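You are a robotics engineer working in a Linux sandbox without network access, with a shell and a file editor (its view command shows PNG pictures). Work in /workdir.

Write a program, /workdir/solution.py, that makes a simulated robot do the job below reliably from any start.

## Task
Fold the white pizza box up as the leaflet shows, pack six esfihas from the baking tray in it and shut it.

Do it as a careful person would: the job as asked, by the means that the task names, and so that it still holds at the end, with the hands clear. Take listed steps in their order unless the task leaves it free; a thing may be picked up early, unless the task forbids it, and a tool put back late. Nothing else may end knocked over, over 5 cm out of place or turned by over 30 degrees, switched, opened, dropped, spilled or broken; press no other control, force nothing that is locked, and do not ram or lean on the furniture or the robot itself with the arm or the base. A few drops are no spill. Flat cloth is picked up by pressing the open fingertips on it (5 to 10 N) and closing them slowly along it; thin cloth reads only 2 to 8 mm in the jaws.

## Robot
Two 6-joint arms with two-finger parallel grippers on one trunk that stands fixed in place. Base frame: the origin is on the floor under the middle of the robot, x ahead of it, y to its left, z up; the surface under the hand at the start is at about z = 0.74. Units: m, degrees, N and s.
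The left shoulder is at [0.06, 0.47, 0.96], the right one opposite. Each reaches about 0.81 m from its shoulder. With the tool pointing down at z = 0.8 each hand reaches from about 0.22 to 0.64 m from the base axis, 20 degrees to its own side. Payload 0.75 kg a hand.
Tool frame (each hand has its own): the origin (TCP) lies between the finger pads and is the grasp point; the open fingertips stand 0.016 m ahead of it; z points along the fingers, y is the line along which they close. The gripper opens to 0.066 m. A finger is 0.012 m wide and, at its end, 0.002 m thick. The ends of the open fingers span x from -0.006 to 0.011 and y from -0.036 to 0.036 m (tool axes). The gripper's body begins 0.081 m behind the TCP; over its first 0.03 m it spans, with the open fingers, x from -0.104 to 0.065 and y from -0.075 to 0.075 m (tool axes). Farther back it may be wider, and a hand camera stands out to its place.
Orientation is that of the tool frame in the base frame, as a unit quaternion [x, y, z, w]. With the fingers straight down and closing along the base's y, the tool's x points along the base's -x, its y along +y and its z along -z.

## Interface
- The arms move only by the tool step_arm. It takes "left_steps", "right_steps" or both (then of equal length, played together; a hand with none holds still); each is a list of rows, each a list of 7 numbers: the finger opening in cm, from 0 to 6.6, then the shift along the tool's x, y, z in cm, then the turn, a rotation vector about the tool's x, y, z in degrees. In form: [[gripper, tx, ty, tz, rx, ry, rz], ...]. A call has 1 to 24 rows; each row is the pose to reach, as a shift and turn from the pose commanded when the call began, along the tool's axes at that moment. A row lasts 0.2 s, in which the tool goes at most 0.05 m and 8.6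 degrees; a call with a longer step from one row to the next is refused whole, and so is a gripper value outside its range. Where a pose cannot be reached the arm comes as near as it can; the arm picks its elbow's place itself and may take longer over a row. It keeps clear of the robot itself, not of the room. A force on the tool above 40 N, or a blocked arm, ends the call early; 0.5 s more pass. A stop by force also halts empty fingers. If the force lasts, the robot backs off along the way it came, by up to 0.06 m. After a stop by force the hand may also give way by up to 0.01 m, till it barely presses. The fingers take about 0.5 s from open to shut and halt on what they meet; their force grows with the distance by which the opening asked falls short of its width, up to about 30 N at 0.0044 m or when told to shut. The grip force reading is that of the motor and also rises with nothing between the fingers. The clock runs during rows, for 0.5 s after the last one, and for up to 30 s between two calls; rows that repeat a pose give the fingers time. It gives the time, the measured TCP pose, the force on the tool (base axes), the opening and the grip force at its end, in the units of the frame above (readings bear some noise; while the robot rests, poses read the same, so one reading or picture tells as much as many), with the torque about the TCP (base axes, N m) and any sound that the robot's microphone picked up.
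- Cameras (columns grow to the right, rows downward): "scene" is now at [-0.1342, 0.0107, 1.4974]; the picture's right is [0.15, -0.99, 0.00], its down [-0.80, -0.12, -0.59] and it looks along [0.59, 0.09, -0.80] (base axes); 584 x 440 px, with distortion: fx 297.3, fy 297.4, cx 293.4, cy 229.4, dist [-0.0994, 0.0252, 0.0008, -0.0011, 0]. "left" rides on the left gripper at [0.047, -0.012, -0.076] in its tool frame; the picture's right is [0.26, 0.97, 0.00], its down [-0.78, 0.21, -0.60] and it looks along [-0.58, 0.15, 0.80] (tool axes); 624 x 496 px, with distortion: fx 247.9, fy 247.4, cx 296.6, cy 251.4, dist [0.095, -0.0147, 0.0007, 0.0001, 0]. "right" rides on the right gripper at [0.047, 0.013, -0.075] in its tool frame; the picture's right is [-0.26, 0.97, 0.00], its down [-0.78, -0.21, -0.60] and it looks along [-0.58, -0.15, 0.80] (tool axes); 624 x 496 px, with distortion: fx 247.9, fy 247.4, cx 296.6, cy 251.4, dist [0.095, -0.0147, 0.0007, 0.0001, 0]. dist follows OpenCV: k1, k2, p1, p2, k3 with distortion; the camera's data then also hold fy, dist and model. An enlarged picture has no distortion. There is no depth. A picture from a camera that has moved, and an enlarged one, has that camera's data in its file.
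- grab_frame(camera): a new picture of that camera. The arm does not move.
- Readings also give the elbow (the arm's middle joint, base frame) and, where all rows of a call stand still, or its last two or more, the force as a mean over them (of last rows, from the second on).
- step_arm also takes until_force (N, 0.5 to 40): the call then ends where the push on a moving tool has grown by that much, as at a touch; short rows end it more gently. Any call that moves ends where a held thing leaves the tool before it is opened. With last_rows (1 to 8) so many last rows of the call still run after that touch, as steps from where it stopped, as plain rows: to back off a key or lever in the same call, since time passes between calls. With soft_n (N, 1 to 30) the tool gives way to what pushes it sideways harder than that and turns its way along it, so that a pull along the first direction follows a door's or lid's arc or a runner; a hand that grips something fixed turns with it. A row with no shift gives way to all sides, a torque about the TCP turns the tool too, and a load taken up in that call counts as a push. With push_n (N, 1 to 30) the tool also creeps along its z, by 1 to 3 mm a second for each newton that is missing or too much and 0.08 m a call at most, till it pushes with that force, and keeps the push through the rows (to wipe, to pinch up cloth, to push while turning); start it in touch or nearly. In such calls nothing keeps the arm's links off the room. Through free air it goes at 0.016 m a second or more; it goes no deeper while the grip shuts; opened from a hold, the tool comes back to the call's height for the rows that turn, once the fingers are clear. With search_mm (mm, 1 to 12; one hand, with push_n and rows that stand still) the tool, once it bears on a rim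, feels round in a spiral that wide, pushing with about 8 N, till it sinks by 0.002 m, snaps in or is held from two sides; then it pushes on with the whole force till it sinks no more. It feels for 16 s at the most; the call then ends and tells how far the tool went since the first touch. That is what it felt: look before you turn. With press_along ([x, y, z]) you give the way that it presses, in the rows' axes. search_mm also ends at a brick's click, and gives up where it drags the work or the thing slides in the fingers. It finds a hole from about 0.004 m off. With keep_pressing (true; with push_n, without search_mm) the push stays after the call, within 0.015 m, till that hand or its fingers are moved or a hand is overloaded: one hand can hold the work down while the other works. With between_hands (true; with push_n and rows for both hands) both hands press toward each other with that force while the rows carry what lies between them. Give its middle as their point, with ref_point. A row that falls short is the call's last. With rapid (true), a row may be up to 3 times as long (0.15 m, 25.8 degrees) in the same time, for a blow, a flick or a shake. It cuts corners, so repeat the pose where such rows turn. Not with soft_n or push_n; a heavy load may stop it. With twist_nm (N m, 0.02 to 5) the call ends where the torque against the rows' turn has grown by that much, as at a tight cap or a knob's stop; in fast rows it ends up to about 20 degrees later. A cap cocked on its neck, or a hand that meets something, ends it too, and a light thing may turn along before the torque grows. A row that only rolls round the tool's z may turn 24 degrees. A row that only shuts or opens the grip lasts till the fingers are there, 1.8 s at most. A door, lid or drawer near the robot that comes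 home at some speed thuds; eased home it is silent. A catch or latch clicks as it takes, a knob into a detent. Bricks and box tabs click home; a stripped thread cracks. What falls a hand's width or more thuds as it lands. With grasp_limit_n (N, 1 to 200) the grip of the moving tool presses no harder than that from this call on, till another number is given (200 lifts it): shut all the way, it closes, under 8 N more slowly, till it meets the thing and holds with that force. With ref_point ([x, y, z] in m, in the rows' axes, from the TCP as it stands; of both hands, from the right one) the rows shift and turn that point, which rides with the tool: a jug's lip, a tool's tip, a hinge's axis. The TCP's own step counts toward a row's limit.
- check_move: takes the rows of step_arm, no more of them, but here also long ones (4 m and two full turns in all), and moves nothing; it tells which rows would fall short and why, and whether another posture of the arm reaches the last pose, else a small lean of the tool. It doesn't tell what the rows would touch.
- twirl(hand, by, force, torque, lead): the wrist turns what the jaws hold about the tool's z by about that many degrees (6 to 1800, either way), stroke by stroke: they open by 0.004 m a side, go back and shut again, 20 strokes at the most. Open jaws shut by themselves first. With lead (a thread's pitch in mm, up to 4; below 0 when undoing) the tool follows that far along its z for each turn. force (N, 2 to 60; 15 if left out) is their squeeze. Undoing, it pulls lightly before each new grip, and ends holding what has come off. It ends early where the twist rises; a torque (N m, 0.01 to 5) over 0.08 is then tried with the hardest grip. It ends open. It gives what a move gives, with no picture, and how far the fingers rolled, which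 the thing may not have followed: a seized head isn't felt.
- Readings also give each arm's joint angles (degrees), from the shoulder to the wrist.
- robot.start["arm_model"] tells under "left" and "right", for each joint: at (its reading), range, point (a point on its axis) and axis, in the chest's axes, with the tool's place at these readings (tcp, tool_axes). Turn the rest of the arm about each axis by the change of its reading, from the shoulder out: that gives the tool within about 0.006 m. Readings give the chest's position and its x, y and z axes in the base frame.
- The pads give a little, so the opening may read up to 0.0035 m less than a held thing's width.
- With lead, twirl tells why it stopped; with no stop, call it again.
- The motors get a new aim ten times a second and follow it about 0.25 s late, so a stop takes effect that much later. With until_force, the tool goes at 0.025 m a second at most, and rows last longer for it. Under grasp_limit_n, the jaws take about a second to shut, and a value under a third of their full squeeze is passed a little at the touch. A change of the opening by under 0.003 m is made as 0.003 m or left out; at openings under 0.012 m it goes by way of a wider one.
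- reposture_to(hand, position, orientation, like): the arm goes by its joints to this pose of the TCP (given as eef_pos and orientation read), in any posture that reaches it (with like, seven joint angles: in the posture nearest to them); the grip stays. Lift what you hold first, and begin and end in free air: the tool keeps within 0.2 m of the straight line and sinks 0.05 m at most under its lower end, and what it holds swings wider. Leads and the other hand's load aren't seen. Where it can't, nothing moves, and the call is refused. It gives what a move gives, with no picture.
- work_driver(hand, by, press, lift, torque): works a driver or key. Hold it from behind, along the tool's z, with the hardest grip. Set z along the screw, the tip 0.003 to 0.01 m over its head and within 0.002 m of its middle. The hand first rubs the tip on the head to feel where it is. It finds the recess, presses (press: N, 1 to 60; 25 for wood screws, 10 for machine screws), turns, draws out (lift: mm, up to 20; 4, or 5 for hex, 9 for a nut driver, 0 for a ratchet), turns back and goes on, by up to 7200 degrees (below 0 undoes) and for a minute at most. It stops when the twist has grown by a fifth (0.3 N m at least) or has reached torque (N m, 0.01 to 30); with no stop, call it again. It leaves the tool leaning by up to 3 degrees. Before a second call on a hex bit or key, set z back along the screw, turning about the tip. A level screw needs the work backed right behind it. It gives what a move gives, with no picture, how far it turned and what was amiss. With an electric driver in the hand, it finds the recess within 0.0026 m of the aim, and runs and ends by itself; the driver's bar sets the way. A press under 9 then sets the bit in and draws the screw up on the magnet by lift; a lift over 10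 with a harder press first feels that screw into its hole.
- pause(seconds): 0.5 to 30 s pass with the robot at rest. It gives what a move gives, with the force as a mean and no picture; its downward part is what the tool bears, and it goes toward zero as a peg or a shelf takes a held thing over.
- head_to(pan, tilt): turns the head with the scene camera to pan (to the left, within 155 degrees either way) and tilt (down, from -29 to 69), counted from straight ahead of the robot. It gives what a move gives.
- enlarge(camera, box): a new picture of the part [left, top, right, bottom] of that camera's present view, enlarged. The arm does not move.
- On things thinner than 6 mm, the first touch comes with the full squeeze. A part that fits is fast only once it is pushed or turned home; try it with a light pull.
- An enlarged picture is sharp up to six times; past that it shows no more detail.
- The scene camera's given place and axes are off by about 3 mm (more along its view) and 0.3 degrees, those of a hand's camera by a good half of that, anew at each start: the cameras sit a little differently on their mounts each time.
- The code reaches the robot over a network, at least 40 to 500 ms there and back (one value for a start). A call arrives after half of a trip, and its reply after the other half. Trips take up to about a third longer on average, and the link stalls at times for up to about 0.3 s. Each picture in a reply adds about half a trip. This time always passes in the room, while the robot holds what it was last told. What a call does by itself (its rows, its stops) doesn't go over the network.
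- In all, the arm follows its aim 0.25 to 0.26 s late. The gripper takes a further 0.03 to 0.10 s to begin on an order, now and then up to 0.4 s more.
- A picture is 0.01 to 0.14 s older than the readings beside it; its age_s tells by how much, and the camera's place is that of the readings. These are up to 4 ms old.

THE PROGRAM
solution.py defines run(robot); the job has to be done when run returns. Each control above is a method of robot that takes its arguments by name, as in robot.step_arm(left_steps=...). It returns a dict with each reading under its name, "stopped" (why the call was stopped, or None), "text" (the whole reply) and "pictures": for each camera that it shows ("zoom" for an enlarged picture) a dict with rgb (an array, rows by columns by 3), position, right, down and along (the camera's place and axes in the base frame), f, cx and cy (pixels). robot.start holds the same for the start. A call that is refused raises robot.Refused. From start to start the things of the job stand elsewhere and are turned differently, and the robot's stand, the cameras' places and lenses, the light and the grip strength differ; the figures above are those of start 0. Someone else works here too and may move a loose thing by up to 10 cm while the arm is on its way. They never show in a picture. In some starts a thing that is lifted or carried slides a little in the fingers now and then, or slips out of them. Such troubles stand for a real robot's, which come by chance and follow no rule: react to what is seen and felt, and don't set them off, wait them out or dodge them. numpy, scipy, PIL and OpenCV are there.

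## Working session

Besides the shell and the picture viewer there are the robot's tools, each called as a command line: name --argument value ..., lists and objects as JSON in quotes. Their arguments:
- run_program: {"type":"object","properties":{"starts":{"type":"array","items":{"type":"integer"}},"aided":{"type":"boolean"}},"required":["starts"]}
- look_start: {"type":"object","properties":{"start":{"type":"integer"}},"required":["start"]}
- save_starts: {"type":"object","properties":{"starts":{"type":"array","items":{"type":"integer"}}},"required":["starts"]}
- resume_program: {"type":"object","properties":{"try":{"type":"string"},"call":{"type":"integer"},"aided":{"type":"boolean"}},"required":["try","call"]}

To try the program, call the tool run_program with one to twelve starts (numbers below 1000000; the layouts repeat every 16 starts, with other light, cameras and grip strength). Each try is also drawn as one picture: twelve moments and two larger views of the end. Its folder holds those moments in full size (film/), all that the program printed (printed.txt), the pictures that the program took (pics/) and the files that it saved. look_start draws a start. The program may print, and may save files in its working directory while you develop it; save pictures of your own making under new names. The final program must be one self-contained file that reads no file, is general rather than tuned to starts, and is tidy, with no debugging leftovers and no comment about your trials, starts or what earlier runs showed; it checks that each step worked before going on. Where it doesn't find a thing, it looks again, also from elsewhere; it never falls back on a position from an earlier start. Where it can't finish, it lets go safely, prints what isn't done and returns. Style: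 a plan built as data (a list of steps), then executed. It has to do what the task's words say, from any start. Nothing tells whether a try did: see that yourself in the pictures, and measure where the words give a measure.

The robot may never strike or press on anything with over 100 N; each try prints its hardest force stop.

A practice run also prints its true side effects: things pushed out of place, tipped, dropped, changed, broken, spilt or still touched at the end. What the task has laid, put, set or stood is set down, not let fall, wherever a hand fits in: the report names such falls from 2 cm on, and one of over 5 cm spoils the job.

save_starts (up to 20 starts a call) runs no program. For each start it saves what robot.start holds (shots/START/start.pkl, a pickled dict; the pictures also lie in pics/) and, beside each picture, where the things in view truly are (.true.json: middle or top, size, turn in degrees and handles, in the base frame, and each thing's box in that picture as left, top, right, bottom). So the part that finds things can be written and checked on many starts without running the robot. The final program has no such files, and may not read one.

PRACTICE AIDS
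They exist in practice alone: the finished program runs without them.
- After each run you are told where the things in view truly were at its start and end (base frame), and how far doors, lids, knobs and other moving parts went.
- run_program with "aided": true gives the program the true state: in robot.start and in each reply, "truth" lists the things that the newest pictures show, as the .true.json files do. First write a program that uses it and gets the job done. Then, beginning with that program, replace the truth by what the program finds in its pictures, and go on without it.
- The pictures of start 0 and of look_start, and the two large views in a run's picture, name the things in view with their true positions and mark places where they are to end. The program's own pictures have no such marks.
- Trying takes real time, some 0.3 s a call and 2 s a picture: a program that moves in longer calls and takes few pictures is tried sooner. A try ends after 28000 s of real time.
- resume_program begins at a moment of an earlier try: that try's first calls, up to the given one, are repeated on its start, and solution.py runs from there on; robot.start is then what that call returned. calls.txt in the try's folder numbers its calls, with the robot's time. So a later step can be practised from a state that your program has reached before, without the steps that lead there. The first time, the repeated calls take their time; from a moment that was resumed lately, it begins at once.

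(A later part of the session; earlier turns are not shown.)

```bash
cd /workdir/src; cat g_fold.py
```

```text
# ---------------------------------------------------------------- folding

INSIDE, OUTSIDE = -1, 1  # the finger toward the box's middle, and the one beyond the crease
RAISED = 14  # the least angle at which a finger gets a hold on a flap
SPOTS = 0, 35, -35, 70, -70  # along a side
LENGTH = {'side': SIDE, 'front ear': 54.7, 'back ear': 49.8, 'wing': WING, 'flap': 34.5}


def length_of(name):
    return next(length for part, length in LENGTH.items() if name.endswith(part))


def ears_of(name):
    return [ear for ear in NAMES if PANELS[ear].parent == name]


def sprung_back(angle):
    """Where a crease comes to rest after being bent that far."""
    return 0.6 * (angle - 13.5)


class Crease:
    """The upright plane across a crease, at one spot along it.

    In it s runs outward from the crease and z up from the table. The hand leans
    inward by a positive angle; sign tells which of its fingers is the outside one.
    """

    def __init__(self, cell, name, along, sign):
        self.cell, self.name, self.sign = cell, name, sign
        self.out = np.array([*PANELS[name].out, 0.0])
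        self.spot = np.where(self.out, [*PANELS[name].hinge, 0], [along, along, 0])

    def at(self, s, z, lean, gap, finger=0, grip=None):
        """The pose with one fingertip, or the point between the two, at (s, z)."""
        out, (cos, sin) = self.cell.box.axes @ self.out, cs(lean)
        across = out * cos + UP * sin
        point = self.cell.box.to_world(self.spot) + out * s + UP * z - finger * across * gap / 2
        return Pose(point, frame(out * sin - UP * cos, across * self.sign), gap if grip is None else grip)

    def astride(self, angle, radius, grip=0):
        """The pose with the fingers along a flap that stands at this angle."""
        return self.at(*radius * cs(angle) + (0, CARD / 2), angle - 90, grip)

    def arc(self, start, end, radius):
        return [self.astride(angle, radius) for angle in steps(start, end, 7)]

    def tip(self, finger):
        """Where a fingertip is now."""
        arm, box = self.cell.left, self.cell.box
        point, axes, _ = arm.pose()
        point = box.to_box(point + finger * self.sign * axes[:, 1] * arm.width / 2) - self.spot
        return point @ self.out, point[2]

    def touch(self, pose, push):
        """Come down on the table or the card, and count heights from what is felt."""
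        self.spot[2] += self.cell.left.touch(pose, push)

    def edge(self, name=None):
        """Where the underside of a flap's free edge is."""
        name, box = name or self.name, self.cell.box
        panel, index = PANELS[name], NAMES.index(name)
        reach = INNER if name == 'inner wall' else length_of(name)
        point = np.where(self.out, [*panel.hinge, 0], [*self.spot[:2], 0]) + self.out * reach
        R, t = box.frames()[:2]
        point = box.to_box(R[index] @ point + t[index]) - self.spot
        return np.array([point @ self.out, point[2]])

    def fork(self, edge, lean, depth):
        """Poses that bring the outside finger under a raised edge and the other over it, and how deep."""
        cos, sin = cs(-lean)
        depth = min(depth, (edge[1] - 2) / cos)
        s, z = edge - depth * np.array([sin, cos])
        gap = np.clip((edge[1] - z + 11) / sin, 28, 62)
        way = (edge[0] + 16, edge[1] + 40), (edge[0] + 14, z + 6), (edge[0] + 4, z), (s, z)
        return [self.at(*point, lean, gap, OUTSIDE) for point in way], depth


def creases(cell, name, spots):
    return [Crease(cell, name, along, sign) for along in spots for sign in (1, -1)]


def ear_creases(cell, ear):
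    return creases(cell, ear, [PANELS[ear].hinge[0]])


def slide_in(arm, way):
    """Follow the poses of a fork, slowly where it is close."""
    arm.path(way[1:2])
    arm.settle()
    arm.path(way[2:], step=6)


def pry_poses(crease, edge, top):
    return ([crease.at(edge + 7, z, -7, OPEN, OUTSIDE) for z in (60, 0)]
            + [crease.at(edge - OPEN, 3, lean, 58, INSIDE) for lean in steps(0, top, 8)])


def pry(cell, options, outcome, edge, press, squeeze, leans, bump=0, short=9, movable=True):
    """Lift a lying flap: squeeze its edge toward a fingertip pressed on the card behind it, and lean inward."""
    arm = cell.left
    crease = cell.begin(options, lambda c: pry_poses(c, edge, leans[-1]), [outcome], movable)
    arm.path([crease.at(edge + 7, 20, -7, OPEN, OUTSIDE)])
    crease.touch(crease.at(edge + 7, 0, -7, OPEN, OUTSIDE), 1)
    arm.path([crease.at(edge - bump, 0, -7, OPEN, OUTSIDE)], 2, step=4)
    arm.path([crease.at(crease.tip(OUTSIDE)[0], 0, -1.5, OPEN, OUTSIDE)], press)
    anchor = crease.tip(INSIDE)[0]
    arm.fingers(OPEN - short - 3, grasp_limit_n=squeeze)
    for lean in leans:
        press = arm.press_on([crease.at(anchor, 3, lean, arm.width - 1, INSIDE, arm.width - short)], press, swing=4)
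        if arm.read('gripper_force') < 1:
            break
    anchor, gap = crease.tip(INSIDE)[0], arm.width
    arm.goal = crease.at(anchor, 3, lean, gap, INSIDE)
    arm.path([arm.goal, crease.at(anchor, 3, lean - 10, min(OPEN, gap + 15), INSIDE)], 5, grasp_limit_n=200)
    arm.path([crease.at(anchor - 2, 12, lean - 15, OPEN, INSIDE), crease.at(anchor - 2, 60, lean / 3, OPEN, INSIDE)])


def lift_ear(cell, ear, **options):
    edge = length_of(ear) * cs(cell.box[ear])[0]
    pry(cell, ear_creases(cell, ear), {ear: 22}, edge, 16, 4, (18, 34), bump=3, **options)


def lever_side(cell, side):
    """Start a side's crease: raise one of its ears, then pry by that ear's edge."""
    ears = {-138: side.replace('side', 'front ear'), 135: side.replace('side', 'back ear')}
    first = bool(max(cell.box['near side'], cell.box['far side']) < 60)

    def room_at(spot, places):
        # Until one side stands the box is hard to move, so the place must also suit the next moves.
        pairs = zip(creases(cell, side, [spot]), creases(cell, side, [spot / 2]))
        return cell.room_for([pry_poses(crease, 40, 36) + first * ([later.astride(70, 70, 40)] + later.arc(65, 140, 7))
                              for crease, later in pairs], places)

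    def effort(spot):
        here, ear = room_at(spot, cell.here())[0], ears[spot]
        lifting = cell.room_for([pry_poses(c, length_of(ear), 34) for c in ear_creases(cell, ear)], cell.here())[0]
        moving = 0 if here > 1 else 2 - min(1, room_at(spot, cell.free_places()).max())
        return moving + (cell.box[ear] <= RAISED) * (1 + 1.5 * (lifting < 1))

    spot = min(ears, key=effort)
    if cell.box[ears[spot]] <= RAISED:
        return lift_ear(cell, ears[spot])
    cell.require(lambda places: room_at(spot, places))
    pry(cell, creases(cell, side, [spot]), {side: 20}, 40, 20, 12, (12, 24, 36), bump=1, movable=False)


def pry_side(cell, side):
    edge = cs(cell.box[side]) @ (SIDE, CARD / 2)
    pry(cell, creases(cell, side, SPOTS), {side: 40}, edge, 20, 10, (12, 24, 36, 46), short=7)


def release(arm, crease, start, angle, radius):
    """Bring a pinched flap back to where it will stay, open and draw out."""
    arm.path(crease.arc(start, angle, radius), 3, swing=8)
    arm.path([crease.astride(angle, radius, 16)])
    arm.path([crease.astride(angle, 65, 16)])


def bite_side(cell, side):
    """Take a half raised side between the fingers and turn it well past upright."""
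    arm, (cos, sin) = cell.left, cs(cell.box[side])
    inner = np.array([8 * cos - 1.5 * sin, 1.5 + 8 * sin + 1.5 * cos])
    edge = np.array([SIDE * cos + 1.5 * sin, 1.5 + SIDE * sin - 1.5 * cos])
    across, back = cs(-20), cs(70)
    gap, depth = (edge - inner) @ across, (edge - inner) @ back
    middle = inner + across * gap / 2

    def entry(crease):
        return [crease.at(*middle + back * rise, -20, gap + slack)
                for rise, slack in ((depth + 30, 18), (depth + 8, 18), (0, 12), (0, 0))]

    outcome = {side: 72, **{ear: cell.box[ear] / 3 for ear in ears_of(side)}}
    crease = cell.begin(creases(cell, side, SPOTS), lambda c: entry(c) + c.arc(70, 140, 7), [outcome])
    slide_in(arm, entry(crease))
    arm.path([crease.astride(70, SIDE - depth)], 5, step=3)
    arm.path(crease.arc(70, 140, 7), 8, swing=8)
    release(arm, crease, 140, 78, 7)


def draw_over(cell, name, spots, anchor, top):
    """Bend a standing flap almost flat: one fingertip stands on the card inside, the other draws the flap over."""
    arm, start, length = cell.left, cell.box[name], length_of(name)
    foot, reach, leans, gaps = np.array([-anchor, 3.0]), length - 12, [], []
    for angle in np.r_[start, steps(start, top, 6)]:
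        along = cs(angle)
        root = 1.5 * along[::-1] * [1, -1] + (0, 1.5) - foot
        if angle <= 135:
            lean = min(45, 0.95 * (angle - start))
            gap = (root + length * along) @ cs(lean)
            reach = min(length - 10, (gap * cs(lean) - root) @ along)
        else:
            lean, gap = min(45, bearing(root + reach * along)), np.linalg.norm(root + reach * along)
            reach -= 0.8
        leans.append(lean)
        gaps.append(min(OPEN, gap))

    def stroke(crease):
        return [crease.at(*foot, lean, gap, INSIDE, gap - 4) for lean, gap in zip(leans, gaps)]

    outcome = {name: sprung_back(top - 6), **{ear: -3 for ear in ears_of(name)}}
    crease = cell.begin(creases(cell, name, spots), lambda c: [c.at(-anchor, 75, 0, OPEN, INSIDE)] + stroke(c),
                        [outcome])
    arm.path([crease.at(-anchor, 15, 0, OPEN, INSIDE)])
    crease.touch(crease.at(*foot, 0, OPEN, INSIDE), 2)
    arm.path([crease.at(*foot, 0, OPEN, INSIDE)], 18)
    push = arm.press_on(stroke(crease), 18, swing=8)
    s, gaps = crease.tip(INSIDE)[0], np.linspace(arm.width + 4, OPEN, 8)
    arm.path([crease.at(s, 3, lean, gap, INSIDE) for lean, gap in zip((30, 35, 35, 30, 22, 14, 6, 0), gaps)],
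             0.6 * push, swing=8)
    arm.path([crease.at(s + 4, 15, 0, OPEN, INSIDE), crease.at(s + 4, 60, 0, OPEN, INSIDE)])


def roll_ear(cell, ear, top, radius, height, rest):
    """Pinch an ear of a standing side from above and roll it inward."""
    arm, panel, start = cell.left, PANELS[ear], cell.box[ear]
    across = np.array([np.sign(panel.hinge[0]), 0, 0])

    def at(crease, angle, height, grip):
        box, (cos, sin) = cell.box, cs(min(87, max(80, cell.box[panel.parent]) + angle / 4))
        upright, inward = across * cos + UP * sin, UP * cos - across * sin
        cos, sin = cs(angle)
        point = across * SIDE_U + crease.out * EAR_V + upright * height + (crease.out * cos + inward * sin) * radius
        return Pose(box.to_world(point + UP * CARD / 2),
                    box.axes @ frame(-upright, (inward * cos - crease.out * sin) * crease.sign), grip)

    def arc(crease, first, last):
        return [at(crease, angle, height, 0) for angle in steps(first, last, 10)]

    crease = cell.begin(creases(cell, ear, [across[0] * 80]), lambda c: [at(c, start, 70, 32)] + arc(c, start, top),
                        [{ear: sprung_back(top - 6)}])
    arm.path([at(crease, start, height, 32)])
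    arm.fingers(0)
    arm.path(arc(crease, start, top), 10, swing=8)
    arm.path(arc(crease, top, rest), 5, swing=8)
    arm.path([at(crease, rest, height, 16)])
    arm.path([at(crease, rest, 68, 16)])


def rock(cell, wall, top):
    """Start a lying wall's crease: pinch a folded ear and rock the box up on that wall."""
    arm = cell.left

    def at(crease, angle, grip=0, height=11):
        cos, sin = cs(angle)
        return crease.at(height * sin - 3.5 * cos, 1.5 + height * cos + 3.5 * sin, -angle, grip)

    def arc(crease, start, end):
        return [at(crease, angle) for angle in steps(start, end, 8)]

    crease = cell.begin(creases(cell, wall, (-76, 76)), lambda c: [c.at(0, 72, 0, 30)] + arc(c, 0, top),
                        [{wall: sprung_back(top - 10)}], rises=True)
    arm.path([crease.at(0, 17, 0, 30)])
    arm.path([at(crease, 0, 0, 15)])
    arm.path([at(crease, 0)], 8)
    arm.path(arc(crease, 0, top), 8)
    arm.path(arc(crease, top, 0), 3)
    arm.path([at(crease, 0, 20, 14)])
    arm.path([crease.at(0, 75, 0, 20)])


def bend_tab(cell, name, spots, top, rest):
    """Fork a flap of the hovering lid, pinch it and turn it up."""
    arm = cell.left

    def poses(crease):
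        way, depth = crease.fork(crease.edge(), -36, 26)
        return way + crease.arc(54, top, length_of(name) - depth)

    crease = cell.begin(creases(cell, name, spots), poses, [{name: sprung_back(top - 5)}])
    way, depth = crease.fork(crease.edge(), -36, 26)
    radius = length_of(name) - depth
    slide_in(arm, way)
    arm.path([crease.astride(54, radius)], 2, step=4)
    arm.path(crease.arc(54, top, radius), 5, swing=8)
    release(arm, crease, top, rest, radius)


# ---------------------------------------------------------------- the double front wall

STRIP = 'front wall', 'wall top', 'inner wall'


def strip_at(*angles):
    return dict(zip(STRIP, angles))


# A wall top that lies on the ears holds the sides upright.
UPRIGHT = {name: 89 for name in NAMES if name.endswith(('side', 'front ear'))}
CAUGHT, LOCKED = {**UPRIGHT, **strip_at(90, 75, 104)}, {**UPRIGHT, **strip_at(89, 89, 90)}
SPRUNG = [strip_at(50, 56, 54), strip_at(48, 50, 15), strip_at(48, 7, 47)]


def slopes(box):
    """The angles of the strip's three panels to the table."""
    return np.cumsum([box[name] for name in STRIP])


def on_strip(crease, angles, radius, grip=0):
    """The pose with the fingers along the inner wall, that far from its crease, for these slopes of the strip."""
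    point = cs(np.array(angles, float)) @ (FRONT, TOP, radius) + (0, CARD / 2)
    return crease.at(*point, angles[2] - 90, grip)


def raise_strip(cell):
    """Fork the strip's raised edge and swing the whole strip up by it."""
    arm = cell.left

    def swing(crease):
        return [on_strip(crease, (t - 28, t - 14, t), 16) for t in np.linspace(50, 105, 9)]

    crease = cell.begin(creases(cell, 'front wall', [0]), lambda c: c.fork(c.edge('inner wall'), -48, 23)[0] + swing(c),
                        [strip_at(20, 10, 10)])
    slide_in(arm, crease.fork(crease.edge('inner wall'), -48, 23)[0])
    arm.path([on_strip(crease, (20, 31, 42), 16)], step=4)
    arm.path(swing(crease), swing=8)
    arm.path([on_strip(crease, (0.8 * t - 4, 0.9 * t - 2, t), 16) for t in np.linspace(95, 42, 8)], swing=8)
    arm.path([on_strip(crease, (30, 36, 42), 16, 22)])
    arm.path([on_strip(crease, (30, 36, 42), 60, 22)])


def raise_wall(cell):
    """Slide the fingers down the strip to the front wall and turn that past upright."""
    arm, back = cell.left, cs(42)
    deep = FRONT * cs(cell.box['front wall']) + (0, CARD / 2) - back * (FRONT - 28) + 3 * cs(-48)

    def entry(crease):
        return [crease.at(*deep + back * rise, -48, gap) for rise, gap in ((95, 30), (70, 30), (30, 22), (0, 18))]

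    crease = cell.begin(creases(cell, 'front wall', [0]), lambda c: entry(c) + c.arc(42, 103, 28), [{'front wall': 49}])
    slide_in(arm, entry(crease))
    arm.path([crease.astride(42, 28)], 3, step=4)
    arm.path(crease.arc(42, 103, 28), 5, swing=8)
    arm.path(crease.arc(103, 62, 28), 2, swing=8)
    arm.path([crease.astride(62, 28, 16)])
    arm.path([crease.astride(60, 72, 18), crease.astride(60, 105, 18)])


def fold_strip(cell):
    """Fold the strip over the ears and clamp it till the tabs catch; a strip that is curled needs no rolling."""
    start = slopes(cell.box)
    if start[2] < 145:
        return roll_strip(cell, start)

    def entry(crease):
        point, axes, gap = curling(crease, start)[0]
        return [Pose(point - back * axes[:, 2] + up * UP, axes, gap + 14) for back, up in ((45, 20), (25, 2), (0, 0))]

    crease = cell.begin(creases(cell, 'front wall', [0]),
                        lambda c: entry(c) + curling(c, start) + [c.at(-24, 4, 8, 30, INSIDE)], [CAUGHT] + SPRUNG)
    slide_in(cell.left, entry(crease))
    clamp_strip(cell, crease, start)


def rolling(crease, start, radius, end):
    """Poses that roll the pinched strip to this slope; a wall top not yet creased bends once the wall is upright."""
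    wall, poses = min(92, 144 - start[2] + start[0]), []
    for share in np.linspace(0, 1, 16):
        raised, slope = min(1, share / (0.9 if radius > 0 else 0.6)), start[2] + share * (end - start[2])
        top = slope - (start[2] - start[1] + 8 * raised) * (radius > 0)
        poses.append(on_strip(crease, (start[0] + raised * (wall - start[0]), top, slope), radius))
    return poses


def pinch_and_roll(cell, start, radius, end, outcomes, later=lambda crease: []):
    arm = cell.left
    crease = cell.begin(creases(cell, 'front wall', [0]),
                        lambda c: [on_strip(c, start, 65, 24)] + rolling(c, start, radius, end) + later(c), outcomes)
    roll = rolling(crease, start, radius, end)
    arm.path([roll[0]._replace(grip=18), roll[0]])
    expect(arm.width > 0.8, 'the strip is not in the fingers')
    arm.path(roll[1:10], 3, swing=8)
    arm.path(roll[10:], 7, swing=8)
    return crease


def crease_top(cell):
    """Start the wall top's crease: the pinching fingers reach past the inner wall's crease and keep that straight."""
    rest, radius = np.array([50, 80, 80]), -TOP / 2
    crease = pinch_and_roll(cell, slopes(cell.box), radius, 156, [strip_at(50, 28, 0)])
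    cell.left.path([on_strip(crease, angles, radius) for angles in np.linspace((90, 146, 146), rest, 8)], 2, swing=8)
    cell.left.path([on_strip(crease, rest, radius, 18)])
    cell.left.path([on_strip(crease, rest, 65, 18)])


def roll_strip(cell, start):
    """Roll the inner wall over by a pinch, and get one finger to each side of the double wall."""
    arm = cell.left
    crease = pinch_and_roll(cell, start, 18, 160, [CAUGHT] + SPRUNG,
                            lambda c: [c.at(-29, 46, -25, 44, INSIDE), c.at(-24, 4, 8, 30, INSIDE)])
    # The upper finger holds the inner wall down while the other comes out from under it and takes its place.
    s, z = crease.tip(OUTSIDE)
    way = (s, z - 1, 70, 8), (0.7 * s - 7, z - 3, 62, 18), (0.3 * s - 17, 47, 48, 28), (-24, 45, 30, 32)
    arm.path([crease.at(*pose, OUTSIDE) for pose in way], 10, step=4, swing=7)
    arm.path([crease.at(-24, 45, -24, 32, OUTSIDE)], 10, swing=7)
    expect(crease.tip(OUTSIDE)[1] < 54, 'the inner wall does not go down')
    arm.path([crease.at(-24, 45, -24, 2, OUTSIDE)], 10)
    arm.path([crease.at(-26, 46, 25, 2, INSIDE)], 8, swing=7)
    arm.path([crease.at(-26, 46, 25, gap, INSIDE) for gap in range(8, 51, 6)], 8)
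    arm.path([crease.at(-26, 46, -22, 50, INSIDE)], 8, swing=7)
    clamp_strip(cell, crease, np.array([86, 174, 188]))


def curling(crease, start):
    """Poses that curl the strip on from these slopes: one fingertip on the inner wall, the other behind the wall."""
    poses = []
    for share in np.linspace(0, 1, 7):
        wall, top, inner = start + np.minimum(1, share / np.array([0.7, 0.7, 1])) * ((90, 182, 220) - start)
        pressing = cs(np.array([wall, top, inner, inner - 90])) @ (FRONT, TOP, 21, 1.5) + (0, CARD / 2)
        span = cs(np.array([wall, wall - 90])) @ (32, 2.5 + 4 * (share == 0)) + (0, CARD / 2) - pressing
        lean = max(-58, bearing(span))
        poses.append(crease.at(*pressing, lean, span @ cs(lean), INSIDE))
    return poses


def clamp_strip(cell, crease, start):
    """Push the inner wall down with a fingertip, squeeze it to the front wall and lower its tabs into their slots."""
    arm, lean = cell.left, 12
    arm.path(curling(crease, start), 7, step=4)
    arm.path([crease.at(-25, 18, lean / 2, 28, INSIDE), crease.at(-23, 9, lean, 27, INSIDE, 24.5)], 7, step=4)
    if crease.tip(INSIDE)[1] > 13:
        arm.path([arm.goal], 14)
    # The leaning fingers lift the inner wall as they close, so that its tabs ride over the base.
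    z = max(6, crease.tip(INSIDE)[1])
    arm.goal = crease.at(-23, z + 1, lean, 27, INSIDE)
    arm.path([crease.at(-16, z + 2, lean, 19.5, INSIDE, 15), crease.at(-8.5, z + 2, lean, 12, INSIDE, 0)], step=2)
    arm.fingers(0)
    for lift in (4, 7, 10):
        if arm.width > 15:
            arm.path([crease.at(-8.5, z + lift, lean + lift, 12, INSIDE, 0)], step=1.5, swing=2)
    if arm.width < 15:
        for squeeze in (12, 8, 5, 3):
            arm.path([crease.at(-8.5, z - 4, lean, 12, INSIDE, 0)], 3 + 0.4 * arm.read('gripper_force'),
                     grasp_limit_n=squeeze)
    arm.fingers(30)
    arm.path([crease.at(-5, z + 4, 0, OPEN)], grasp_limit_n=200)
    arm.path([arm.goal.above(85)])


def press_strip(cell):
    """Press the wall top with both fingertips until the tabs click home."""
    arm = cell.left

    def at(crease, z):
        return Pose(cell.box.to_world((0, -101, z)), frame(-UP, cell.box.axes[:, 0] * crease.sign), 40)

    crease = cell.begin(creases(cell, 'front wall', [0]), lambda c: [at(c, 95), at(c, 44)], [CAUGHT] + SPRUNG)
    arm.path([at(crease, 57)])
    arm.settle()
    for push, z in ((3, 47), (7, 46), (13, 45)):
        arm.path([at(crease, z)], push)
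    arm.path([at(crease, 99)])
    if cell.clicks >= 2:
        cell.box, cell.outcomes, cell.locked = cell.box.bent(LOCKED), [], True
```

```bash
cd /workdir/src; cat h_move.py i_pack.py p_plan.py
```

```text
# ---------------------------------------------------------------- moving the box

EARS = [name for name in NAMES if name.endswith('ear')]
EFFORT = np.array([1, 1, 3]) / 100  # of a change of place


def grip_on(crease):
    """The poses that take the box by this flap; the last one pinches it."""
    angle = crease.cell.box[crease.name]
    if angle >= 60:
        return [crease.astride(angle, 70, 32), crease.astride(angle, 17, 32), crease.astride(angle, 17)]
    way, depth = crease.fork(crease.edge(), -42, 26)
    return way + [crease.astride(48, length_of(crease.name) - depth - 4)]


def handles(cell):
    """The flaps by which the box may be moved, with the poses for that and what using each costs."""
    box = cell.box
    for side in ('far side', 'near side'):
        for crease in creases(cell, side, (0, 60, -60)) * bool(box[side] > RAISED):
            yield crease, grip_on(crease), [], 0 if box[side] >= 60 else 3
    for ear in EARS:
        for crease in ear_creases(cell, ear) * bool(box[PANELS[ear].parent] < 8):
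            if box[ear] > RAISED:
                yield crease, grip_on(crease), [], 2
            else:
                yield (crease, [crease.at(64, 8, -42, 28, OUTSIDE), crease.astride(48, 24)],
                       [crease.at(60, 0, -7, OPEN, OUTSIDE), crease.at(-14, 3, 34, 58, INSIDE)], 4)


def plan_move(cell, places, room):
    """The handle, posture and place that give most room for the next move, or get nearest to such a place."""
    arm, start = cell.left, cell.box.place
    good = places[room >= min(5, room.max() - 1)]
    short, short_now = (cKDTree(good * EFFORT).query(p * EFFORT)[0] for p in (places, start))
    depth = cKDTree(places[room < 1] * EFFORT).query(places * EFFORT)[0] if (room < 1).any() else 0
    worth = (0.5 * np.clip(room, 0, 12) + 8 * np.minimum(depth, 0.3) - 10 * short
             - abs(places - start) @ EFFORT - 0.03 * abs(places[:, 2]))
    now = min(0, cell.room.for_box(cell.box, cell.here())[0]) - 5
    ways = [start + share * (places - start) for share in (0.25, 0.5, 0.75, 1)]
    clear = np.all([cell.room.for_box(cell.box, way) > now for way in ways[:3]], 0)
    clear &= (abs(places - start) @ EFFORT > 0.12) & (short < short_now - 0.05)
    best = (-np.inf, None)
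    for (crease, poses, prying, cost), posture in product(handles(cell), (BENT, FLIPPED)):
        reach = 2 + min(cell.room_for([prying or poses], cell.here())[0],
                        cell.margins(arm, poses, posture, cell.here())[0])
        if reach > -8:
            carried = np.min([cell.margins(arm, poses[-2:], posture, way) for way in ways]
                             + [cell.margins(arm, poses, posture, places) + 2], 0)
            scores = np.where(clear & (carried > -5), worth - cost + 2 * np.minimum(carried, min(0, reach)), -np.inf)
            best = max(best, (scores.max(), (crease, posture, places[scores.argmax()])), key=lambda pair: pair[0])
    return best[1]


def move_box(cell, crease, posture, place):
    """Drag the box to a place by a side or an ear; an ear that still lies flat is only raised."""
    if cell.box[crease.name] <= RAISED:
        return lift_ear(cell, crease.name, movable=False)
    cell.approach(crease, lambda: grip_on(crease)[0], posture, [])
    arm, way, start, carried = cell.left, grip_on(crease), cell.box, []
    arm.path(way[1:2])
    arm.path(way[2:], step=6)
    arm.fingers(0)
    for share in np.linspace(0, 1, 8):
        cell.box = Box(start.place + share * (place - start.place), start.angles)
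        carried.append(grip_on(crease)[-1])
    arm.path([pose.above(3) for pose in carried] + carried[-1:], step=20)
    arm.path(grip_on(crease)[-2::-1], step=15)




# ---------------------------------------------------------------- packing and shutting

SLOTS = np.array([(32, 63), (-44, 63), (44, 3), (-32, 3), (32, -57), (-44, -57)], float)  # from the lid's end
STEEPEST = 28  # the tilt beyond which the hand's camera would meet a wall
LID_OUTCOMES = [{'back wall': 87, 'lid': 93, 'flap': 86}, {'back wall': 49, 'lid': 42}, {'back wall': 49, 'lid': 20},
                {'back wall': 28, 'lid': 0}]
CARRYING = {'right': PLANAR, 'left': BENT}

Carry = namedtuple('Carry', 'arm source target tilt')


def outside_by(box, points):
    """How far points lie outside the box's walls."""
    return (abs(box.to_box(points)[..., :2]) - (SIDE_U, EAR_V)).max(-1)


def round_esfiha(arm, point, tilt, height, grip=None):
    """The pose with the pads over an esfiha at this point, and the fingertips that high above the table."""
    box, point = arm.cell.box, np.r_[point[:2], TABLE + height + 4 * cs(tilt)[1]]
    azimuth = arm.azimuth(point)
    if arm.side == 'left':
        # In the box there is room for the fingers only beside the rows.
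        azimuth += (box.place[2] - 85 - azimuth) * np.interp(outside_by(box, point), (0, 60), (1, 0))
    axes = about(2, azimuth) @ about(1, 180 - tilt)
    return Pose(point + 8 * axes[:, 2] * [1, 1, 0], axes, grip)


def carrying(arm, source, target, tilt):
    """Poses between two points, low over the tray and the base and higher over the walls."""
    points = np.linspace(source, target, int(np.linalg.norm(target - source) / 20) + 2)
    heights = np.interp(abs(outside_by(arm.cell.box, points)), (50, 80), (60, 36))
    return [round_esfiha(arm, point, tilt, height) for point, height in zip(points, heights)]


def plan_carry(arm, source, target):
    """The carry between these points with the least tilt of the hand, if the arm reaches both."""
    by_the_ears = any(outside_by(arm.cell.box, p) < 0 and arm.cell.box.to_box(p)[1] > 40 for p in (source, target))
    steepest = 20 if by_the_ears and arm.side == 'left' else STEEPEST
    for tilt in range(4, steepest + 1, 4):
        poses = ([round_esfiha(arm, source, tilt, height) for height in (75, 0)] + carrying(arm, source, target, tilt)
                 + [round_esfiha(arm, target, tilt, 0)])
        if arm.margin(*stack(poses), CARRYING[arm.side]) > (0 if tilt == steepest else 4):
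            return Carry(arm, source, target, tilt)


def astride_front(cell, tilt, shift=(0, 0, 0)):
    """The right hand astride the front wall, leaning outward by this tilt.

    The lower fingertip abuts the wall's face, and the upper finger reaches a little way over its inner corner.
    """
    box, corner, depth = cell.box, np.array([0, -97.7, 45.8]), 6
    along = about(2, cell.right.azimuth(box.to_world(corner)) - box.place[2]) @ about(1, 180 - tilt)[:, 2]
    _, sin, cos = unit(along * [0, 1, -1])
    across, gap = np.array([0, cos, sin]), (TOP + CARD + depth * sin) / cos
    point = corner + depth * np.array([0, sin, -cos]) - across * gap / 2 + shift
    return Pose(box.to_world(point), box.axes @ frame(along, across), gap)


def behind_lid(box, back, lid, distance=None, off=3):
    """The pose with both fingertips on the lid's outside, or that far off it, for these angles of its creases.

    Toward the end they slide away from the hinge and so drag the back wall upright: else the wings land on the ears.
    """
    along, (cos, sin) = cs(back + lid), cs(np.interp(back + lid, (90, 180), (50, 41)))
    distance = distance or np.interp(back + lid, (90, 122, 158, 166), (185, 55, 92, 101))
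    v, z = (WALL_V, CARD / 2) + BACK * cs(back) + distance * along + off * along[::-1] * [1, -1]
    return Pose(box.to_world((0, v, max(z, 8))), box.axes @ frame((0, -sin, -cos), np.array([1.0, 0, 0])), 50)


def lid_sweep(box):
    """Poses that lift a lying lid by its end, and then those that bring it down till its flap is over the front wall.

    One that stands ajar needs no lifting; it is pushed close to its crease, so that the back wall rises first.
    """
    back, lid = min(87, box['back wall'] - 3), min(52, box['lid'])
    if back + lid > 75:
        return ([behind_lid(box, back, lid, 10, 50).above(100)],
                [behind_lid(box, back, lid, 10, off) for off in (50, 14)]
                + [behind_lid(box, angle, lid, 10) for angle in steps(back, 90, 11)]
                + [behind_lid(box, 90, *stage) for stage in ((56, 10), (65, 30), (68, 55), (68, 92))])
    return ([behind_lid(box, back, lid, distance, 14).above(z) for distance, z in ((235, 100), (235, 0), (192, 0))]
            + [behind_lid(box, a, lid, off=np.interp(a, (10, 36), (12, 3))) for a in steps(back, 90, 11)]
            + [behind_lid(box, 90, angle) for angle in steps(lid, 45, 9)],
            [behind_lid(box, 90, angle) for angle in (53, 61, 68)])


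def shutting(box):
    return sum(lid_sweep(box), []) + [behind_lid(box, 90, 90)]


def station_room(cell, places, slots):
    """The room at these places for shutting the box, and for the right hand to reach these slots."""
    poses = ([astride_front(cell, 38).above(60), astride_front(cell, 56), astride_front(cell, 38)]
             + [round_esfiha(cell.right, cell.box.to_world((*slot, 0)), STEEPEST, 0) for slot in slots])
    skew = abs(bearing(places[:, :2] - SHOULDER['right'][:2]) - 90 - places[:, 2])
    return np.min([cell.margins(cell.right, poses, PLANAR, places), cell.room.for_box(cell.box, places, rises=True),
                   cell.room_for([shutting(cell.box)], places), (30 - skew) / 2], 0)


def require_station(cell):
    """Have the box where it can be shut, and where the right hand reaches as many slots as the tray allows."""
    places = cell.free_places()
    first = next((k for k in (0, 2, 4, 5) if station_room(cell, places, SLOTS[k:]).max() > 3), len(SLOTS))
    cell.require(lambda places: station_room(cell, places, SLOTS[first:]))


def measure_right(cell):
    require_station(cell)
    cell.left.park()
    cell.measure(cell.right, 6)
    cell.right.measured = True


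def slot_of(esfiha):
    """The number of the slot in which an esfiha lies, clear of the others; -1 if there is none."""
    distances = np.linalg.norm(SLOTS - esfiha, axis=1)
    return distances.argmin() if distances.min() < 16 and np.sort(distances)[1] > 50 else -1


def holds(count):
    """A test for that many esfihas in their slots; all six may also lie elsewhere, apart and off the walls."""
    def test(cell):
        spread = (len(cell.packed) == len(SLOTS) and abs(np.array(cell.packed) - (0, 4)).max() < 70
                  and not cKDTree(cell.packed).query_pairs(46))
        return spread or sum(slot_of(esfiha) >= 0 for esfiha in cell.packed) >= count
    return test


def carries(cell):
    """The carries that would help, best first.

    The slots are filled from the lid's end. For one beyond its reach, the right hand passes an
    esfiha to the left by way of a nearer slot or of a free spot on the tray.
    """
    def world(point):
        return cell.box.to_world((*point, 14))

    def can(arm, point):
        return plan_carry(arm, point, point)

    for number, slot in enumerate(SLOTS):
        blocking = [e for e in cell.packed if np.linalg.norm(e - slot) <= 50]
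        astray = [e for e in blocking or cell.packed if slot_of(e) < 0]
        if len(blocking) > len(astray) or len(blocking) > 1:
            continue
        passed = [e for e in cell.packed if slot_of(e) > number and not can(cell.right, world(slot))]
        sources = list(map(world, astray + passed)) + sorted(cell.outside, key=lambda e: -e[1])
        for arm, source in product((cell.right, cell.left), sources[:1] if blocking else sources):
            yield plan_carry(arm, source, world(slot))
    for spot, source in product(cell.vacated, cell.outside):
        if can(cell.left, spot) and min(np.linalg.norm(e - spot) for e in cell.outside) > 65:
            yield plan_carry(cell.right, source, spot)


def come_down(arm, pose, depth):
    """Lower the fingers, or what they hold, lightly on the surface under this pose."""
    arm.path([pose.above(25)])
    arm.settle()
    arm.path([pose.above(10)], step=5)
    expect(arm.pose().point[2] < pose.point[2] + 15, 'something is in the way')
    arm.path([pose.above(-depth)], step=4)


def pick_up(arm, source, tilt):
    """Close the fingers gently round an esfiha; returns where it lies and how high the fingertips are."""
    arm.go(round_esfiha(arm, source, tilt, 75, OPEN), CARRYING[arm.side])
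    arm.path([round_esfiha(arm, source, tilt, 36)])
    seen = [e for e in find_esfihas(arm.view(), source, 70) if np.linalg.norm(e - source) < 25]
    expect(seen, 'the esfiha has moved')
    pose = round_esfiha(arm, seen[0], tilt, 4)
    come_down(arm, pose, 3)
    arm.path([pose.above(arm.pose().point[2] - pose.point[2])])
    arm.fingers(0, grasp_limit_n=3.5)
    expect(42 < arm.width < 58, 'the esfiha is not in the fingers')
    return seen[0], 4 + arm.pose().point[2] - pose.point[2]


def set_down(arm, point, tilt, height):
    come_down(arm, round_esfiha(arm, point, tilt, height), 3)
    arm.fingers(arm.width + 9)
    arm.path([arm.goal.above(70)])


def pack_esfiha(cell):
    """Carry one esfiha and set it down; if something is amiss on the way, put it back."""
    carry = next(filter(None, carries(cell)), None)
    if not carry:
        require_station(cell)
    expect(carry, 'no esfiha is seen within reach')
    arm, source, target, tilt = carry
    source, height = pick_up(arm, source, tilt)
    slot, boxed = cell.box.to_box(target), outside_by(cell.box, target) < 0
    try:
        arm.path(carrying(arm, source, target, tilt), step=25)
        expect(arm.width > 35, 'the esfiha has slipped out')
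        expect(not boxed or cell.confirm(arm), 'the box has moved')
        set_down(arm, cell.box.to_world(slot) if boxed else target, tilt, height)
    except Retry:
        if arm.width > 35:
            arm.path([pose.above(20) for pose in carrying(arm, arm.pose().point, source, tilt)], step=25)
            set_down(arm, source, tilt, height)
        raise
    if cell.room.at(cell.room.tray, source) < -20:
        cell.vacated.append(source)


def lift_lid(cell, poses):
    """Lift the lid while the back of the lower right finger lies on the front wall and keeps the box from tipping."""
    right = cell.right
    right.path([astride_front(cell, 56, (0, 22, 42))])
    right.path([astride_front(cell, 56, (0, 22, 23))], 2 * cell.box.axes[:, 1] - 10 * UP, step=5)
    cell.left.path(poses, step=15)
    right.path([astride_front(cell, 56, (0, 20, 38))])


def hold_front(cell):
    """Set the right hand astride the front wall; pushing the box a little puts the wall right at the lower finger."""
    right, inward = cell.right, cell.box.axes[:, 1]
    right.path([astride_front(cell, 56, (0, -18, z)) for z in (38, 11)])
    right.settle()
    right.path([astride_front(cell, 56, (0, 7, 11))], step=3)
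    miss = right.pose().point - astride_front(cell, 56).point
    cell.box.place[:2] += inward[:2] * (miss @ inward)
    right.path([astride_front(cell, 56, (0, 2, -2))], 3, step=3)
    miss = cell.box.to_box(right.pose().point) - cell.box.to_box(astride_front(cell, 56).point)
    right.bear(4)
    return miss


def lower_lid(cell, back, angles, push):
    """Bring the lid down through these angles, as far as it goes without force."""
    for angle in angles:
        cell.left.path([behind_lid(cell.box, back, angle)], push, step=6)
        if np.linalg.norm(cell.left.read('force')) > 25:
            break


def guide_flap(cell, miss, poses):
    """Swing the lid over, bend its flap in with the back of the upper right finger, and let it slide down that."""
    left, right, inward = cell.left, cell.right, cell.box.axes[:, 1]

    def pivot(*tilts):
        poses = [astride_front(cell, tilt, miss) for tilt in tilts]
        right.path([pose._replace(grip=pose.grip - 3) for pose in poses], 3, swing=3, grasp_limit_n=5)

    left.path(poses, step=15)
    lower_lid(cell, 90, (71, 73), 0)
    pivot(48, 40)
    lower_lid(cell, 90, (71.5,), 0)
    pivot(32, 24)
    lower_lid(cell, 90, (74, 77), -2 * (inward + UP))
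    pivot(30, 35)
    lower_lid(cell, 90, (80, 83, 85), -2 * (inward + UP))
    expect(left.pose().point[2] < TABLE + 65, 'the flap does not go in')


def shut_lid(cell):
    """The left hand swings the lid shut; the right holds the box and guides the flap."""
    left, right = cell.left, cell.right
    cell.require(lambda places: station_room(cell, places, []))
    left.go(shutting(cell.box)[0], cell.choose([cell.box], shutting)[1])
    right.go(astride_front(cell, 38).above(60)._replace(grip=OPEN), PLANAR)
    expect(cell.confirm(right, 15), 'the box has moved')
    box, inward, cell.outcomes = cell.box, cell.box.axes[:, 1], LID_OUTCOMES
    lifting = lid_sweep(box)[0][1:]
    if lifting:
        lift_lid(cell, lifting)
    miss = hold_front(cell)
    try:
        guide_flap(cell, miss, lid_sweep(box)[1])
        last = [([behind_lid(box, 90, 90)], 7), ([behind_lid(box, 90, 90).above(100)], 0)]
    except Retry as reason:
        print('again:', reason)
        left.move(left.goal.point + 15 * UP + 10 * inward)
        last = [([behind_lid(box, *angles, 92, 8) for angles in ((83, 60), (65, 52), (40, 40))], 0)]
    right.path([Pose(right.pose().point + 14 * UP - 14 * inward, right.goal.axes, right.width + 8)], step=4)
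    right.move(right.goal.point + 25 * UP - 110 * inward, step=30)
    for poses, push in last:
        left.path(poses, push)


def press_lid(cell):
    """Press home a lid whose flap is only just in."""
    def poses(box):
        return [behind_lid(box, 86, 78).above(40), behind_lid(box, 86, 94)]

    cell.left.go(poses(cell.box)[0], cell.choose([cell.box], poses)[1])
    expect(cell.confirm(cell.left, 15), 'the box has moved')
    cell.outcomes = LID_OUTCOMES
    lower_lid(cell, 86, (84, 88, 91, 94), 7)
    cell.left.path([cell.left.goal.above(100)])


# ---------------------------------------------------------------- the plan

Step = namedtuple('Step', 'done move arguments', defaults=[()])
Stage = namedtuple('Stage', 'title steps look', defaults=[Cell.look])
ALLOWANCE = 18  # for one step; its own move costs 3, and moving the box for it 1


def bent(goal):
    """A test for one of these creases having reached its angle."""
    return lambda cell: any(cell.box[name] >= angle for name, angle in goal.items())


def side_steps(which):
    side = which + ' side'
    return [Step(bent({side: 14}), lever_side, [side]),
            Step(bent({side: 32}), pry_side, [side]),
            Step(bent({side: 60}), bite_side, [side]),
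            Step(bent({side: 78}), draw_over, [side, (0, 45, -45), 45, 162])]


def ear_steps(which):
    front, back = which + ' front ear', which + ' back ear'
    return [Step(bent({front: 70}), roll_ear, [front, 148, 36, 18, 85]),
            Step(bent({back: 81}), roll_ear, [back, 162, 40, 22, 95])]


def wing_steps(which):
    wing = which + ' wing'
    return [Step(bent({wing: 45}), bend_tab, [wing, (260, 225, 295), 126, 75]),
            Step(bent({wing: 86}), draw_over, [wing, (260, 225, 295), 38, 173])]


PLAN = [
    Stage('find the box', [Step(lambda cell: cell.left.measured, Cell.start)]),
    Stage('fold the sides up', side_steps('far') + side_steps('near')),
    Stage('fold the four ears in', ear_steps('near') + ear_steps('far')),
    Stage('fold the front wall up and roll it over the ears', [
        Step(bent({'front wall': 9, STRIP: 34}), rock, ['front wall', 44]),
        Step(bent({STRIP: 34}), raise_strip),
        Step(bent({'front wall': 42, STRIP: 85}), raise_wall),
        Step(bent({STRIP: 66}), crease_top),
        Step(bent({'front wall': 82}), fold_strip),
        Step(lambda cell: cell.locked, press_strip)]),
    Stage('raise the back wall and the lid', [Step(bent({'back wall': 7}), rock, ['back wall', 46])]),
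    Stage('fold the wings and the flap in', wing_steps('far') + wing_steps('near')
          + [Step(bent({'flap': 50}), bend_tab, ['flap', [0], 116, 75])]),
    Stage('pack six esfihas', [Step(lambda cell: cell.right.measured, measure_right)]
          + [Step(holds(count), pack_esfiha) for count in range(1, 7)], Cell.take_stock),
    Stage('shut the lid', [Step(bent({LONG: 162}), shut_lid), Step(bent({LONG: 175}), press_lid)], Cell.check_lid),
]


def attempt(cell, step):
    """Make a step's move, or move the box for it; returns what that cost of the step's allowance."""
    try:
        step.move(cell, *step.arguments)
        return 3
    except Misplaced as need:
        move_box(cell, *need.args)
        return 1


def let_go(cell):
    for arm in (cell.right, cell.left):
        with suppress(Retry):
            arm.let_go()


def work(cell, stage):
    """Go on with the first step of a stage that is not done, and look after each move; True once all are done."""
    spent, index, moved = [0] * len(stage.steps), 0, False
    while spent[index] < ALLOWANCE + 6:
        try:
            if moved and cell.left.measured:
                stage.look(cell)
            pending = [k for k, step in enumerate(stage.steps) if not step.done(cell)]
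            if not pending or spent[pending[0]] >= ALLOWANCE:
                return not pending
            index, moved = pending[0], True
            spent[index] += attempt(cell, stage.steps[index])
        except Exception as reason:
            print('again:', reason)
            spent[index] += 2
            let_go(cell)
    return False


def run(robot):
    cell, remaining = Cell(robot), list(PLAN)
    while remaining and work(cell, remaining[0]):
        del remaining[0]
    let_go(cell)
    for arm in (cell.right, cell.left):
        with suppress(Retry):
            arm.park()
    print('not done: ' + '; '.join(stage.title for stage in remaining) if remaining else 'the box is packed and shut')
```

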